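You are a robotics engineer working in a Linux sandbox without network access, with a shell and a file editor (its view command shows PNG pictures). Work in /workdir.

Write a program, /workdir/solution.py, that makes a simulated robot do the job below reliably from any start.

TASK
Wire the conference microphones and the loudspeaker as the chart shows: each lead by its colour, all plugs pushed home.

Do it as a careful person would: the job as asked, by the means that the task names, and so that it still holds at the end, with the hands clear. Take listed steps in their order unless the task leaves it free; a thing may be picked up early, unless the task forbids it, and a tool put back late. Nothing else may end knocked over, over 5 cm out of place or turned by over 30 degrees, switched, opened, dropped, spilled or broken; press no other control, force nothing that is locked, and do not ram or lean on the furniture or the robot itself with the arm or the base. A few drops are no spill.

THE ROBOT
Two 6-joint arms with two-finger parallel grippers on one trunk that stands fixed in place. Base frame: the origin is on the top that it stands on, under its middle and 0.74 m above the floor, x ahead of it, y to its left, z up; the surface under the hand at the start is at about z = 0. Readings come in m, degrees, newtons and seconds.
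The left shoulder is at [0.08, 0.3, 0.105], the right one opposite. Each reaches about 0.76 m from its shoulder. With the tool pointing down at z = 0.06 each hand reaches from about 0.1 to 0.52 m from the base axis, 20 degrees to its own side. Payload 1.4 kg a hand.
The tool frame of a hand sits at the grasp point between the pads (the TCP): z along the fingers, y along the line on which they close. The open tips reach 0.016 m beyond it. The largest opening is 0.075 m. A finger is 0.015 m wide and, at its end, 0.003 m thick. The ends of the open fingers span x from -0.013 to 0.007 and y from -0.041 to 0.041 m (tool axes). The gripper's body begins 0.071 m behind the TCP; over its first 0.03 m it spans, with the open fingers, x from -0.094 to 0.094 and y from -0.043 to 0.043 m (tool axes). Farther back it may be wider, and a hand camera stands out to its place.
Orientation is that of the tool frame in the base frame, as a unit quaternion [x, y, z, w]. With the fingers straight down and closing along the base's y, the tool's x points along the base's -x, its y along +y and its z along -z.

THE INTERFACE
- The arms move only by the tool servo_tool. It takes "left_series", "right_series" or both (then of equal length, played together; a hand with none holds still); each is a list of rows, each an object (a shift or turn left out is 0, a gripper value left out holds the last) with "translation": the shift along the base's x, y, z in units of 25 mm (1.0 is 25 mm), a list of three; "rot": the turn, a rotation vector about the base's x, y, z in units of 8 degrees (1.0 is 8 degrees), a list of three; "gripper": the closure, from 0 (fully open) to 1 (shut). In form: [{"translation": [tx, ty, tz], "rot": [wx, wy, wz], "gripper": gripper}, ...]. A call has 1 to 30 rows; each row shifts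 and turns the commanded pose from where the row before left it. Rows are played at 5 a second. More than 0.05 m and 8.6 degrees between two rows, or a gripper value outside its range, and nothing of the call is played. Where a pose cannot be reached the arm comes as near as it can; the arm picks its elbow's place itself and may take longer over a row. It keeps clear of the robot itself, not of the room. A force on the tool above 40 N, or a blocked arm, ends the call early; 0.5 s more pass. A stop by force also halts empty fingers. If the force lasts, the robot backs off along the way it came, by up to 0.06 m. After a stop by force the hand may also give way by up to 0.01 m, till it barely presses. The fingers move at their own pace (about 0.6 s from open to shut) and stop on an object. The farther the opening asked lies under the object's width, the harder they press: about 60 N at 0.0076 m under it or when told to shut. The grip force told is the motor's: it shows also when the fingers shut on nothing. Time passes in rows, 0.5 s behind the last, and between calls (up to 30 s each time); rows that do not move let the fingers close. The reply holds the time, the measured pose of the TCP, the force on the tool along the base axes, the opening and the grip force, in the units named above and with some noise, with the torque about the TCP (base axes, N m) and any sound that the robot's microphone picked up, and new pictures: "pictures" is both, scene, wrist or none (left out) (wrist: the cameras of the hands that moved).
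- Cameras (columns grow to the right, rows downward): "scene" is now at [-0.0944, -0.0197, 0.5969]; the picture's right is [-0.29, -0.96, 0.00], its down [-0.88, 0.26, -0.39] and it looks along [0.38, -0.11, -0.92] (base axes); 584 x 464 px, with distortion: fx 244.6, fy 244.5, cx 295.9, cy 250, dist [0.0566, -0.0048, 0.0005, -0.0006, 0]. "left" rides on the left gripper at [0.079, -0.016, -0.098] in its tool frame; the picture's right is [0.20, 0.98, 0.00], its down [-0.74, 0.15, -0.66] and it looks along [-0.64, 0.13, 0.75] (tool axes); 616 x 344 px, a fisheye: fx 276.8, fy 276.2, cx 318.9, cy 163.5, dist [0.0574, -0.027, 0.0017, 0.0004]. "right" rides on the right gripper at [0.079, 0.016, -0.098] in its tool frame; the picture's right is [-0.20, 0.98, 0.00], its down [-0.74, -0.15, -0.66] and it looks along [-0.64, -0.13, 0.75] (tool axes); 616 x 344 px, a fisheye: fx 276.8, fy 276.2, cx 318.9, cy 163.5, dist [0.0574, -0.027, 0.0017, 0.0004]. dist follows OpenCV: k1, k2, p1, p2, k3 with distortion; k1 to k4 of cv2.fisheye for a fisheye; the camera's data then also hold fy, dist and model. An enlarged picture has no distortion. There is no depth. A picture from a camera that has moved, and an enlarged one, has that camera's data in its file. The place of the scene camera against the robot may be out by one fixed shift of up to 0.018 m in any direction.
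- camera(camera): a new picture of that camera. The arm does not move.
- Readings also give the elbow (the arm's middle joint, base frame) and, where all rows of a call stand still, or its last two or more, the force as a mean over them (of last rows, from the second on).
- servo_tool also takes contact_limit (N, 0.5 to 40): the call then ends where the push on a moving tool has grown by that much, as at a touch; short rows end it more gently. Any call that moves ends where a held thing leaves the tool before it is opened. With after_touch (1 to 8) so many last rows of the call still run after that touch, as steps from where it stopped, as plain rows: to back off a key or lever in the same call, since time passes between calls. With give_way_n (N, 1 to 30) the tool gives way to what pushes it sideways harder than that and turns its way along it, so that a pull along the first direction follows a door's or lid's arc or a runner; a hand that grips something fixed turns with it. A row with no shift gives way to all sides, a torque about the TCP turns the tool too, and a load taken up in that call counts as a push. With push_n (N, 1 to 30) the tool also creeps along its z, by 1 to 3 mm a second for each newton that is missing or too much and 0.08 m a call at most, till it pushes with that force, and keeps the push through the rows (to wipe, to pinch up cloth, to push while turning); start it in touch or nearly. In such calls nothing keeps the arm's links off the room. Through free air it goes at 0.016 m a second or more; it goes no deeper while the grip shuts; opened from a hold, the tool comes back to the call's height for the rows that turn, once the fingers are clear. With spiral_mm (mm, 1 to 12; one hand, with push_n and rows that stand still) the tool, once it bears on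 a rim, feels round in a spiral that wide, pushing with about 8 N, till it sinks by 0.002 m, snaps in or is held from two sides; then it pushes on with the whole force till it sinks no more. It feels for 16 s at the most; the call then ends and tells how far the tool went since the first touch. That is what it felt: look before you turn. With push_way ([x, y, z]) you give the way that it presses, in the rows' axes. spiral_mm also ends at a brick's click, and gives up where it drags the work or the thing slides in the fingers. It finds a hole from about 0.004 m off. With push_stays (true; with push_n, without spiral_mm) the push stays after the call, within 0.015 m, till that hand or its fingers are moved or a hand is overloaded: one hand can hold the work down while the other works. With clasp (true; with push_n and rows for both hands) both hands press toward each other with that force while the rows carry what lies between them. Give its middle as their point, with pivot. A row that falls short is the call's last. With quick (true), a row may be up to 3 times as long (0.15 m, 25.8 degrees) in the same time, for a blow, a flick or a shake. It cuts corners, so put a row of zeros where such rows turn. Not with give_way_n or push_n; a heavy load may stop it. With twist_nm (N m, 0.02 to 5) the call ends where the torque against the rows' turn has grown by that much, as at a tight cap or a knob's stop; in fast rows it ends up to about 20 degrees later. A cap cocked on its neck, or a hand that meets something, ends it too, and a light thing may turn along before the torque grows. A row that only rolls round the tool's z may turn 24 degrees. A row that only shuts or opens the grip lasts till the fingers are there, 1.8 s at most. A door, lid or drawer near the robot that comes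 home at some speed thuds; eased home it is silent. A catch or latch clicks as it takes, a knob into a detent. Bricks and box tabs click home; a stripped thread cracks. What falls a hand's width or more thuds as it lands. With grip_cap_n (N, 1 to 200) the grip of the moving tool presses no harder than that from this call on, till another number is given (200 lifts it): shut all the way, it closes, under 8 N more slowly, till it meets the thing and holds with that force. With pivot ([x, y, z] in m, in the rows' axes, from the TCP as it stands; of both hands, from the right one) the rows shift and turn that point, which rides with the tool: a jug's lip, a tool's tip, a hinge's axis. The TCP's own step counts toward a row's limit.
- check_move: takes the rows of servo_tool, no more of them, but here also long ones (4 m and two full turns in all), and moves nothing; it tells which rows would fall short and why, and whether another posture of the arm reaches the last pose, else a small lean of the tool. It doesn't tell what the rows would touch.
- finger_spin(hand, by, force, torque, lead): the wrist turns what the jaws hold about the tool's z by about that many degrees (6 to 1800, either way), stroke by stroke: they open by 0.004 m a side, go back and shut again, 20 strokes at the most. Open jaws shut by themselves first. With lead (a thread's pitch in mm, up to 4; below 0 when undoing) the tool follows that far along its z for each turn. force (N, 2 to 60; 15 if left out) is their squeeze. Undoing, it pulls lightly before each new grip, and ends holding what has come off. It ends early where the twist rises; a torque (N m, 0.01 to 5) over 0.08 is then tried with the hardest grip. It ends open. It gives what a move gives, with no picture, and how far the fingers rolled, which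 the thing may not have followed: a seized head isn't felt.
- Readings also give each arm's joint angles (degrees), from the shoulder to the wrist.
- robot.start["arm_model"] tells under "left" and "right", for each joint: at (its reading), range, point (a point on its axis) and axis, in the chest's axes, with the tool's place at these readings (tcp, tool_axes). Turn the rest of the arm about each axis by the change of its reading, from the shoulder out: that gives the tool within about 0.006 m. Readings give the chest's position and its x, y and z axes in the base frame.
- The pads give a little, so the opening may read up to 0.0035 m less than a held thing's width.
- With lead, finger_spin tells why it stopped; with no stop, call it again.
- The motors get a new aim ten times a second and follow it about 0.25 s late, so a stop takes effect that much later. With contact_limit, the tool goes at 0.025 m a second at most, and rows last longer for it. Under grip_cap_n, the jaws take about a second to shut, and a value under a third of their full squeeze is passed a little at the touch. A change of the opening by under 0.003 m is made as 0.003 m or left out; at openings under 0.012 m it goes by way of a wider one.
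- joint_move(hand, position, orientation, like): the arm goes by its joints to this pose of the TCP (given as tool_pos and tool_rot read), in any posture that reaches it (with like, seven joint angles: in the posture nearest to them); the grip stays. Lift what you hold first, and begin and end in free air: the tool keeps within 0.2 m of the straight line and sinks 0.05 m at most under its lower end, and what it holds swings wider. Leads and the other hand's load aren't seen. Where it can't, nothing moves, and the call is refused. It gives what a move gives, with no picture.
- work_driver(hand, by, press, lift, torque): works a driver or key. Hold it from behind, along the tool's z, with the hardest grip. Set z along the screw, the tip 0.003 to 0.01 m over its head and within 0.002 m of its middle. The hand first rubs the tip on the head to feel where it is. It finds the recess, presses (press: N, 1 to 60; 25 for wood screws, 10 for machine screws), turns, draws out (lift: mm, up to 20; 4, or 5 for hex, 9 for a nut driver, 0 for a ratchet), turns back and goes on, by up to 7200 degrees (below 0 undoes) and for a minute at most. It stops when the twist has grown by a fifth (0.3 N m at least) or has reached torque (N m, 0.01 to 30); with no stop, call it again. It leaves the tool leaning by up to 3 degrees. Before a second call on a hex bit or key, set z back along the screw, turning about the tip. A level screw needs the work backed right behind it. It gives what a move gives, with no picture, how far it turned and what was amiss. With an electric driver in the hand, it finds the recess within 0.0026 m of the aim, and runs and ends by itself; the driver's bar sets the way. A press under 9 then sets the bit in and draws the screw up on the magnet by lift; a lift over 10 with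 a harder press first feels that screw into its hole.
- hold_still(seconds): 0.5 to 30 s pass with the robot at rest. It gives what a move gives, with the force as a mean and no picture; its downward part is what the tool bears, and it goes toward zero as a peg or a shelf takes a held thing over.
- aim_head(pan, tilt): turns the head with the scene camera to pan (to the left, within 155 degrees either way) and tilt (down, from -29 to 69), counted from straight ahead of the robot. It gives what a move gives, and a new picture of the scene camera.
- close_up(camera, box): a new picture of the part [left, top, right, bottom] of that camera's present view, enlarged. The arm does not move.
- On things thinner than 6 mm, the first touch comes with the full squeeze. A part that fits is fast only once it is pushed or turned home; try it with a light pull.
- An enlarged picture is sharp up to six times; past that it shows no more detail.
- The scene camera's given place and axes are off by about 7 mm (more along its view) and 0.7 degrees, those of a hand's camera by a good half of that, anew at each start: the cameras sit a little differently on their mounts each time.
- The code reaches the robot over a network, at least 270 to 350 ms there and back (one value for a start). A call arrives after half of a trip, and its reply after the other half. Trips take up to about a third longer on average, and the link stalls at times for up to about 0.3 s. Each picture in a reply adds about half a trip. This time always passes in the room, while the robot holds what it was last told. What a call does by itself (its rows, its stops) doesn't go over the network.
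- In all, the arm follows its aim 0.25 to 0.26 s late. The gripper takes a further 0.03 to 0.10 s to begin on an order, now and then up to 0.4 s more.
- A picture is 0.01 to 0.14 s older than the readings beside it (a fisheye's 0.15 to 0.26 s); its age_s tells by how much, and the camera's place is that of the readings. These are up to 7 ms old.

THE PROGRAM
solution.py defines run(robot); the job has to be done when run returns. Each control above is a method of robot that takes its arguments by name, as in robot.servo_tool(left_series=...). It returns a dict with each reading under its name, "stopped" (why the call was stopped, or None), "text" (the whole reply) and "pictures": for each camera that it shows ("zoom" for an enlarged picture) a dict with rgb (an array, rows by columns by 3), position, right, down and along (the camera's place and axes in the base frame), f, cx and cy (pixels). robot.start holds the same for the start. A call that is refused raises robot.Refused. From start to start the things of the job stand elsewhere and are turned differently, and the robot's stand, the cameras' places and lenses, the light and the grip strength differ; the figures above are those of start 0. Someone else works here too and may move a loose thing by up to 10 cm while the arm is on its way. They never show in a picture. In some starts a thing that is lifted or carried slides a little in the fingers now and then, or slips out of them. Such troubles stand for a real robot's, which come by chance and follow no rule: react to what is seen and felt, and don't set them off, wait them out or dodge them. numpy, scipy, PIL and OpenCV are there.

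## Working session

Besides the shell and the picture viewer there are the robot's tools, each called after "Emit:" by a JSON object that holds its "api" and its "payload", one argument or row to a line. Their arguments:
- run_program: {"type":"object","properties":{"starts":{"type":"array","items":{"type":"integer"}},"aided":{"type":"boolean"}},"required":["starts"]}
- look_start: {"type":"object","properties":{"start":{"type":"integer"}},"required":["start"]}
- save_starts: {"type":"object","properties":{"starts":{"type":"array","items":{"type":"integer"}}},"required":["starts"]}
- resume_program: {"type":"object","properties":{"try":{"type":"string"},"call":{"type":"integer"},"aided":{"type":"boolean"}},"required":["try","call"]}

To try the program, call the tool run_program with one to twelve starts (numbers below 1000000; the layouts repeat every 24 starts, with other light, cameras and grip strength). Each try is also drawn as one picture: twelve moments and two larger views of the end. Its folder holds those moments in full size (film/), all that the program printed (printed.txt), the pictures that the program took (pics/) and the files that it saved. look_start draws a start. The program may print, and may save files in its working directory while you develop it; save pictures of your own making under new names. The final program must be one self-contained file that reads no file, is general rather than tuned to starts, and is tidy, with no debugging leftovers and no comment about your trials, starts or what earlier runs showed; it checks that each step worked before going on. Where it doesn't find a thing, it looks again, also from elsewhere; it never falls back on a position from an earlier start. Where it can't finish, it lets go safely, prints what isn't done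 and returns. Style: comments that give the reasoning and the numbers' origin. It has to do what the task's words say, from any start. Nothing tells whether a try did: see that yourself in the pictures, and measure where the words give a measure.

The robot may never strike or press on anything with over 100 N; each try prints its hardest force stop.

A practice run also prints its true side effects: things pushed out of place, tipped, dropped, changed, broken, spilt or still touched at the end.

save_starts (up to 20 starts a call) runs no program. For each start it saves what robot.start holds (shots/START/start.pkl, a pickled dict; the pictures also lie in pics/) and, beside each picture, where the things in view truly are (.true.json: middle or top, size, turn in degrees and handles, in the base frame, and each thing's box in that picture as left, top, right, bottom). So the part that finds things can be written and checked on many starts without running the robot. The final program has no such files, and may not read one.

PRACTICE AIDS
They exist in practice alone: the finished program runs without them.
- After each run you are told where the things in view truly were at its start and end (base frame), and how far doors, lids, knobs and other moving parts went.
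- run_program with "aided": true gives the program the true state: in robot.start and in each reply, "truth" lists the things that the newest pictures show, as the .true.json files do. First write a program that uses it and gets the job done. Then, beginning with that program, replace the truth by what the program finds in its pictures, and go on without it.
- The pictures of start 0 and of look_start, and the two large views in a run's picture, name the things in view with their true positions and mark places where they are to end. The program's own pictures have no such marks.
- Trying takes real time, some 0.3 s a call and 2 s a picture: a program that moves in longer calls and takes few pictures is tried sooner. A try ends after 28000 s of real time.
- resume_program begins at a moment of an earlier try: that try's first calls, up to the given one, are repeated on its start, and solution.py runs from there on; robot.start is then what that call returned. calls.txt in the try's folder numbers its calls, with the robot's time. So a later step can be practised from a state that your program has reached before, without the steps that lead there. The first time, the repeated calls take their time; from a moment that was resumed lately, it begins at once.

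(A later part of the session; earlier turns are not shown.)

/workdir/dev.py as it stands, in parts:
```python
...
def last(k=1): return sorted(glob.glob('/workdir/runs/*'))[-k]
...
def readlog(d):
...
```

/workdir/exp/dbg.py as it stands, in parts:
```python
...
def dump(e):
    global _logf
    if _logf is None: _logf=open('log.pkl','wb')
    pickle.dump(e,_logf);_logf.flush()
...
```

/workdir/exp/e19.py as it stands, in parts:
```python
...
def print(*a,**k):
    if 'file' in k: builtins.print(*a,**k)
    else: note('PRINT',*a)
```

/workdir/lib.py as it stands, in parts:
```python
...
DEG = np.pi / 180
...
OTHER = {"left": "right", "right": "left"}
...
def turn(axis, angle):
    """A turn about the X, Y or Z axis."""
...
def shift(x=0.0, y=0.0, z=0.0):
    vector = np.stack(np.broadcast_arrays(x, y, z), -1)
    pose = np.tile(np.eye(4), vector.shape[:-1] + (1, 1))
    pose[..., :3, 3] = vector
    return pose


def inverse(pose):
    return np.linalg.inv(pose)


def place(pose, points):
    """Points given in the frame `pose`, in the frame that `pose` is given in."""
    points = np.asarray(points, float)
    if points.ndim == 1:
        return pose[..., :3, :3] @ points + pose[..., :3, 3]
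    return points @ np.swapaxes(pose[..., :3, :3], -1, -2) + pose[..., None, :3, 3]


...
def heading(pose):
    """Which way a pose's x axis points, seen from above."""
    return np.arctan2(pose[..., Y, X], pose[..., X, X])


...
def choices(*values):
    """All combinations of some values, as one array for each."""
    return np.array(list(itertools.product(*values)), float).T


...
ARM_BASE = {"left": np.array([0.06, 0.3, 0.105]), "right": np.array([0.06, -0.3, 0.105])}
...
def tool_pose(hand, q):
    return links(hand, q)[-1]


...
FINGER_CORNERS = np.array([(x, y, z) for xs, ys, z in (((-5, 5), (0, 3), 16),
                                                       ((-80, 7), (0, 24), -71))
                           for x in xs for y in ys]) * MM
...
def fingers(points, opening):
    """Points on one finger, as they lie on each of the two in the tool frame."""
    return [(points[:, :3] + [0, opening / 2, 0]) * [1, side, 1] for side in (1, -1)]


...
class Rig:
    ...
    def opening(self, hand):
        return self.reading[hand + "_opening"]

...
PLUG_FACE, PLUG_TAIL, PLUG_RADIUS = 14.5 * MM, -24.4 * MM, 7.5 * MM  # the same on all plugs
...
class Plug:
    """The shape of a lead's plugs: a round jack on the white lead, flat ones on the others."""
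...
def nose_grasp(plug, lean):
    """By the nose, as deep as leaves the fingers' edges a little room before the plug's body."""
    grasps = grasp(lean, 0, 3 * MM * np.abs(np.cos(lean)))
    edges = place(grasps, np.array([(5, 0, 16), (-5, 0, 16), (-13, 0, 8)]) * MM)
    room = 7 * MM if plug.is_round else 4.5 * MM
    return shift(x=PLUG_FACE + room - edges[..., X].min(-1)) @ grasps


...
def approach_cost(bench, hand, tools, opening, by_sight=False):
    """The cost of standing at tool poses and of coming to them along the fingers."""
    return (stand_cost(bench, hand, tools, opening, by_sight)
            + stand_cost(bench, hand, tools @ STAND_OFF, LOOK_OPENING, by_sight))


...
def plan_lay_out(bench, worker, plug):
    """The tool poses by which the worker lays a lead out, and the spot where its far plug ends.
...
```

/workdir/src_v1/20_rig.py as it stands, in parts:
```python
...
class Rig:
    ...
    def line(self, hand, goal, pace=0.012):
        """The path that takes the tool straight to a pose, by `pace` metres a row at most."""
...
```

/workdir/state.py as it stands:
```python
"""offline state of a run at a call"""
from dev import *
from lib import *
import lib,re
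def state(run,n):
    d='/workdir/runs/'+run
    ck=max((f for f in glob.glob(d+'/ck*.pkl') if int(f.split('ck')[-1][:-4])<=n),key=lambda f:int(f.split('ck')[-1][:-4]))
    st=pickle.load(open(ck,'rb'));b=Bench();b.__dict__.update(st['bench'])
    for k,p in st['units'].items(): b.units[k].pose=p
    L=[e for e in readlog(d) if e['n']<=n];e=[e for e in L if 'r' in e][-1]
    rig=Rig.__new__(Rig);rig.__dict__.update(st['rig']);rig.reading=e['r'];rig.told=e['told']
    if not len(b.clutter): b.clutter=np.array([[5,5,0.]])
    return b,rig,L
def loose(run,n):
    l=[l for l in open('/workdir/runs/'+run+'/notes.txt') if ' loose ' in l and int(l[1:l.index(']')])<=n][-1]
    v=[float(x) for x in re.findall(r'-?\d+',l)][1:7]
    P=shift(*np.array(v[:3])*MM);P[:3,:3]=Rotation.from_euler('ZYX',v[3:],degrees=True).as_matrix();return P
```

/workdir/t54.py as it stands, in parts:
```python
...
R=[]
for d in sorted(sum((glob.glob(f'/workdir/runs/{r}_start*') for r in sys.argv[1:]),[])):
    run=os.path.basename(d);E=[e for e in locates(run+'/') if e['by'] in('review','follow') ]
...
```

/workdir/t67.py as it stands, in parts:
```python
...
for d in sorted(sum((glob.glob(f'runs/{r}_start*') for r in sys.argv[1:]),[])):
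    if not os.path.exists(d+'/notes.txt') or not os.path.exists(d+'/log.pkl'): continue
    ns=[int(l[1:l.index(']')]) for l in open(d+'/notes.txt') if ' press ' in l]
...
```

```bash
cd /workdir && cat > t68.py <<'E'
# table touches during picks
import sys,re,numpy as np;np.set_printoptions(precision=1,suppress=True)
from dev import *
from lib import *
R=[];PK=[]
for d in sorted(sum((glob.glob(f'/workdir/runs/{r}_start*') for r in sys.argv[1:]),[])):
    N=[(int(l[1:l.index(']')]),l[l.index(']')+2:]) for l in open(d+'/notes.txt') if l[0]=='[']
    L=readlog(d)
    for i,(n,t) in enumerate(N):
        if not t.startswith('pick'): continue
        h,part=t.split()[1:3];end=next(((m,u) for m,u in N[i:] if u.startswith(('take','SETBACK'))),None)
        if not end: continue
        pz=None;s=[];last=None
        for e in L:
            if not n<e['n']<=end[0]: continue
            if 'r' in e: last=e
            if e['name']=='locate': pz=e['pose'][2,3];dip=-np.arcsin(e['pose'][2,0])/DEG
            if e['name']=='follow' and pz is not None:
                op=last['r'][h+'_opening']
                if op>.04: continue
                low=lambda q:min(place(tool_pose(h,q),f)[:,2].min() for f in fingers(FINGER_CORNERS,op))
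                row=(part=='nose',(low(e['path'][-1])-pz)*1e3,(low(e['q1'])-low(e['path'][-1]))*1e3,last['r'][h+'_force'][2],bool(last['r']['stopped']),dip);R.append(row);s.append(row)
        PK.append((part,len(s),max([r[3] for r in s],default=0)>3.5 or any(r[4] for r in s),end[1][:4]))
R=np.array(R)
for nose in(0,1):
  for lo,hi in((-30,-9),(-9,-7),(-7,-5),(-5,-2),(-2,4),(4,40)):
    m=(R[:,0]==nose)&(R[:,1]>lo)&(R[:,1]<=hi)
    if m.sum(): print('nose',nose,'goal',lo,hi,'n',m.sum(),'Fz',np.percentile(R[m,3],[5,50,75,90,100]),'above',np.percentile(R[m,2],[5,50,95]),'F>3.5',(R[m,3]>3.5).sum(),'stops',R[m,4].sum())
from collections import Counter
for k,v in sorted(Counter(PK).items()): print(k,v,end='; ')
E
python t68.py 037 041 044
```

```text
nose 0 goal -30 -9 n 25 Fz [-0.7  4.2  5.7 10.4 20.2] above [ 0.1  1.9 11.6] F>3.5 14 stops 1.0
nose 0 goal -9 -7 n 13 Fz [-0.9 -0.1  0.3  0.8  2.7] above [-0.9 -0.1  1.7] F>3.5 0 stops 0.0
nose 0 goal -7 -5 n 131 Fz [-1.4 -0.2  0.4  1.   3.5] above [-1.4 -0.   2.2] F>3.5 0 stops 0.0
nose 0 goal -5 -2 n 70 Fz [-1.2 -0.2  0.2  0.8 14.9] above [-2.3  0.2  3.2] F>3.5 2 stops 1.0
nose 0 goal -2 4 n 76 Fz [-1.7 -0.3  0.3  0.6  6.4] above [-3.5 -0.1  2.7] F>3.5 1 stops 0.0
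nose 0 goal 4 40 n 111 Fz [-1.5 -0.5 -0.1  0.5  9.9] above [-3.8  0.   4.1] F>3.5 2 stops 1.0
nose 1 goal -30 -9 n 109 Fz [-0.7  2.3  4.8  6.4 11.4] above [0.1 1.6 5.4] F>3.5 34 stops 7.0
nose 1 goal -9 -7 n 83 Fz [-1.3  0.1  1.2  4.3  8.6] above [-2.2  0.8  3.2] F>3.5 9 stops 1.0
nose 1 goal -7 -5 n 76 Fz [-1.3 -0.3  0.6  2.   6. ] above [-2.5 -0.2  2. ] F>3.5 2 stops 0.0
nose 1 goal -5 -2 n 57 Fz [-1.2 -0.2  0.3  1.8  5.6] above [-2.6 -0.1  2.9] F>3.5 2 stops 0.0
nose 1 goal -2 4 n 74 Fz [-1.4 -0.3  0.1  0.6  1.6] above [-6.9 -0.7  2.5] F>3.5 0 stops 0.0
nose 1 goal 4 40 n 166 Fz [-1.8 -0.3  0.3  0.9  2.3] above [-5.4  0.1  4.4] F>3.5 0 stops 0.0
('body', 0, False, 'SETB') 11; ('body', 1, False, 'SETB') 2; ('body', 1, True, 'SETB') 1; ('body', 2, False, 'SETB') 1; ('body', 2, False, 'take') 57; ('body', 2, True, 'SETB') 2; ('body', 3, False, 'take') 31; ('body', 4, False, 'take') 11; ('body', 5, False, 'take') 13; ('body', 5, True, 'take') 1; ('body', 6, False, 'SETB') 1; ('body', 6, False, 'take') 3; ('body', 6, True, 'take') 2; ('body', 7, False, 'take') 4; ('body', 7, True, 'take') 2; ('body', 8, False, 'take') 1; ('body', 10, True, 'SETB') 1; ('nose', 0, False, 'SETB') 9; ('nose', 2, False, 'SETB') 3; ('nose', 2, False, 'take') 29; ('nose', 2, True, 'SETB') 4; ('nose', 3, False, 'take') 33; ('nose', 3, True, 'SETB') 2; ('nose', 4, False, 'take') 10; ('nose', 4, True, 'SETB') 1; ('nose', 5, False, 'SETB') 1; ('nose', 5, False, 'take') 14; ('nose', 5, True, 'SETB') 1; ('nose', 5, True, 'take') 4; ('nose', 6, False, 'take') 7; ('nose', 6, True, 'SETB') 1; ('nose', 6, True, 'take') 6; ('nose', 7, False, 'SETB') 1; ('nose', 7, False, 'take') 5; ('nose', 7, True, 'SETB') 2; ('nose', 7, True, 'take') 4; ('nose', 8, False, 'take') 5; ('nose', 8, True, 'SETB') 1; ('nose', 8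, True, 'take') 1; ('nose', 10, False, 'take') 2; 
```

```bash
cd /workdir && cat > t69.py <<'E'
# outcomes of lay-outs in the drag's frame
import sys,re
from state import *
np.set_printoptions(precision=0,suppress=True)
OUT=[]
for d in sorted(sum((glob.glob(f'/workdir/runs/{r}_start*') for r in sys.argv[1:]),[])):
    run=os.path.basename(d);N=[(int(l[1:l.index(']')]),l[l.index(']')+2:]) for l in open(d+'/notes.txt') if l[0]=='['];L=readlog(d);w=None
    for n,t in N:
        if t.startswith('CONNECT'): col=t.split()[1];n0=n
        if t.startswith('lay_out'): w=t.split()[1]
        if t.startswith('SETBACK'): w=None
        if t.startswith('loose') and w:
            f=[e for e in L if e['name']=='follow' and e['n']<=n and e['hand']==w][-1]
            T=tool_pose(w,f['q1']);S=tool_pose(w,f['q0']);v=(S-T)[:2,3];yaw=np.arctan2(v[1],v[0])
            F=shift(*T[:2,3],PLUG_RADIUS)@turn(Z,yaw)@shift(x=.29);P=loose(run,n);Q=inverse(F)@P;side=np.sign(ARM_BASE[OTHER[w]][Y])
            rel=inverse(F)@T
            OUT.append(dict(run=run,n=n,n0=n0,col=col,w=w,F=F,P=P,x=Q[0,3]*1e3,y=side*Q[1,3]*1e3,h=side*heading(Q)/DEG,dip=-np.arcsin(Q[2,0])/DEG,yaw=yaw/DEG,roll=f['q1'][5]/DEG,fing=rel[:3,2]*[1,side,1]))
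            w=None
pickle.dump(OUT,open('v/layouts.pkl','wb'))
im=np.full((700,1300,3),255,np.uint8);C=dict(red=(0,0,255),blue=(255,0,0),yellow=(0,170,200),white=(0,0,0))
for o in OUT:
    if abs(o['dip'])>30: continue
    k=0 if o['w']=='right' else 1 if o['yaw']>-115 else 2
    p=np.array([215+k*430+o['y']*2.,250-o['x']*2.5]);q=p+18*np.array([np.sin(o['h']*DEG),-np.cos(o['h']*DEG)])
    cv2.circle(im,tuple(p.astype(int)),2,C[o['col']],-1);cv2.line(im,tuple(p.astype(int)),tuple(q.astype(int)),C[o['col']],1,cv2.LINE_AA)
for k in range(3):
    for v in range(-100,101,50): cv2.line(im,(215+k*430+v*2,0),(215+k*430+v*2,700),(220,220,220) if v else (150,150,150))
for v in range(-150,101,50): cv2.line(im,(0,int(250-v*2.5)),(1300,int(250-v*2.5)),(220,220,220) if v else (150,150,150))
cv2.imwrite('v/a.png',im);print(len(OUT))
D=np.array([(b['x']-a['x'],b['y']-a['y'],b['h']-a['h']) for a,b in zip(OUT,OUT[1:]) if a['run']==b['run'] and a['n0']==b['n0'] and max(abs(a['dip']),abs(b['dip']))<30])
print(len(D),np.percentile(np.abs(D),[50,75,90],axis=0))
E
python t69.py 037 041 044
```

```text
Traceback (most recent call last):
  File "/workdir/t69.py", line 15, in <module>
    F=shift(*T[:2,3],PLUG_RADIUS)@turn(Z,yaw)@shift(x=.29);P=loose(run,n);Q=inverse(F)@P;side=np.sign(ARM_BASE[OTHER[w]][Y])
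                                                             ~~~~~^^^^^^^
  File "/workdir/state.py", line 17, in loose
    P=shift(*np.array(v[:3])*MM);P[:3,:3]=Rotation.from_euler('ZYX',v[3:],degrees=True).as_matrix();return P
                                          ~~~~~~~~~~~~~~~~~~~^^^^^^^^^^^^^^^^^^^^^^^^^^
  File "scipy/spatial/transform/_rotation.pyx", line 1428, in scipy.spatial.transform._rotation.Rotation.from_euler
  File "scipy/spatial/transform/_rotation.pyx", line 541, in scipy.spatial.transform._rotation._format_angles
ValueError: Expected `angles` to be at most 2-dimensional with width equal to number of axes specified, got (0,) for shape
```

```bash
cd /workdir && sed -i "s/if t.startswith('loose') and w:/if t.startswith('loose [') and w:/" t69.py && python t69.py 037 041 044
```

```text
248
93 [[ 9.  8.  6.]
 [24. 33. 15.]
 [56. 71. 34.]]
```

View /workdir/v/a.png

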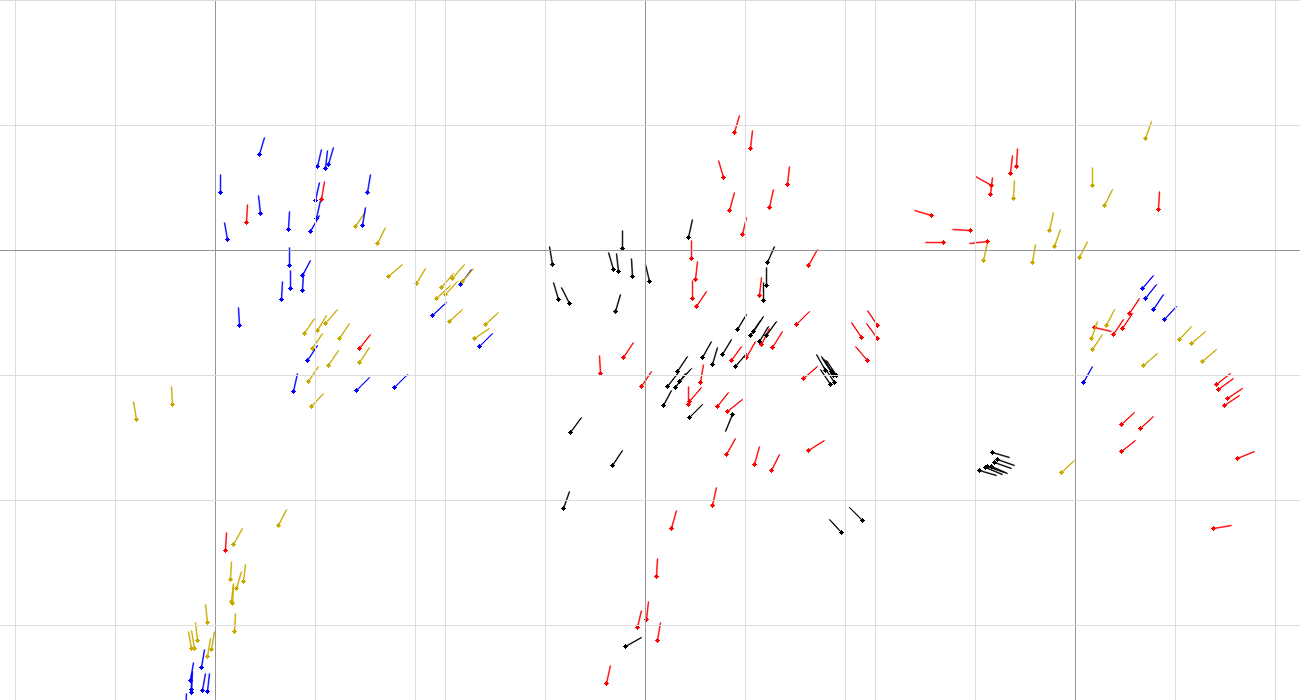

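```bash
cd /workdir && cat > t70.py <<'E'
from state import *
import time
ims=[]
for run,n in(('044_start242',77),('044_start263',506)):
    b,rig,L=state(run,n);b.clutter=np.array([[5,5,0.]]);plug=Plug('red');h='right'
    t=time.time();plan_lay_out(b,'left',plug);print(time.time()-t)
    xs,ys,hs=choices(np.arange(.08,.42,.04),np.arange(-.12,.37,.04),np.arange(-180,180,15))
    P=shift(xs,ys,PLUG_RADIUS)@turn(Z,hs*DEG);C=[]
    for leans,q in(((198,210,222,228),2),((-40,-24,-8,0),0)):
        C.append(np.min([approach_cost(b,h,P@turn(X,(90*q+t)*DEG)@nose_grasp(plug,l*DEG),.03,True)+min(abs(l+25),abs(l-210))/10+abs(t)/10 for l in leans for t in(-12,0,12)],0))
    im=np.full((520,700,3),255,np.uint8)
    px=lambda x,y:np.array([500-y*1250,560-x*1250])
    for x,y,a,c,c2 in zip(xs,ys,hs,*C):
        v=np.array([-np.sin(a*DEG),-np.cos(a*DEG)]);p=px(x,y)
        if c<9: cv2.line(im,tuple(p.astype(int)),tuple((p+22*v).astype(int)),(0,160,0) if c<1 else (0,170,255) if c<3 else (0,0,255),1,cv2.LINE_AA)
        if c2<3: cv2.line(im,tuple(p.astype(int)),tuple((p+14*v).astype(int)),(255,0,0),1,cv2.LINE_AA)
    for x in np.arange(.08,.42,.04): cv2.putText(im,'%.2f'%x,(0,int(px(x,0)[1])),0,.35,(0,0,0))
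    for y in np.arange(-.12,.37,.04): cv2.putText(im,'%.2f'%y,(int(px(0,y)[0])-12,510),0,.35,(0,0,0))
    ims.append(im)
cv2.imwrite('v/a.png',np.hstack(ims))
E
python t70.py
```

```text
2.388845920562744
1.6674344539642334
```

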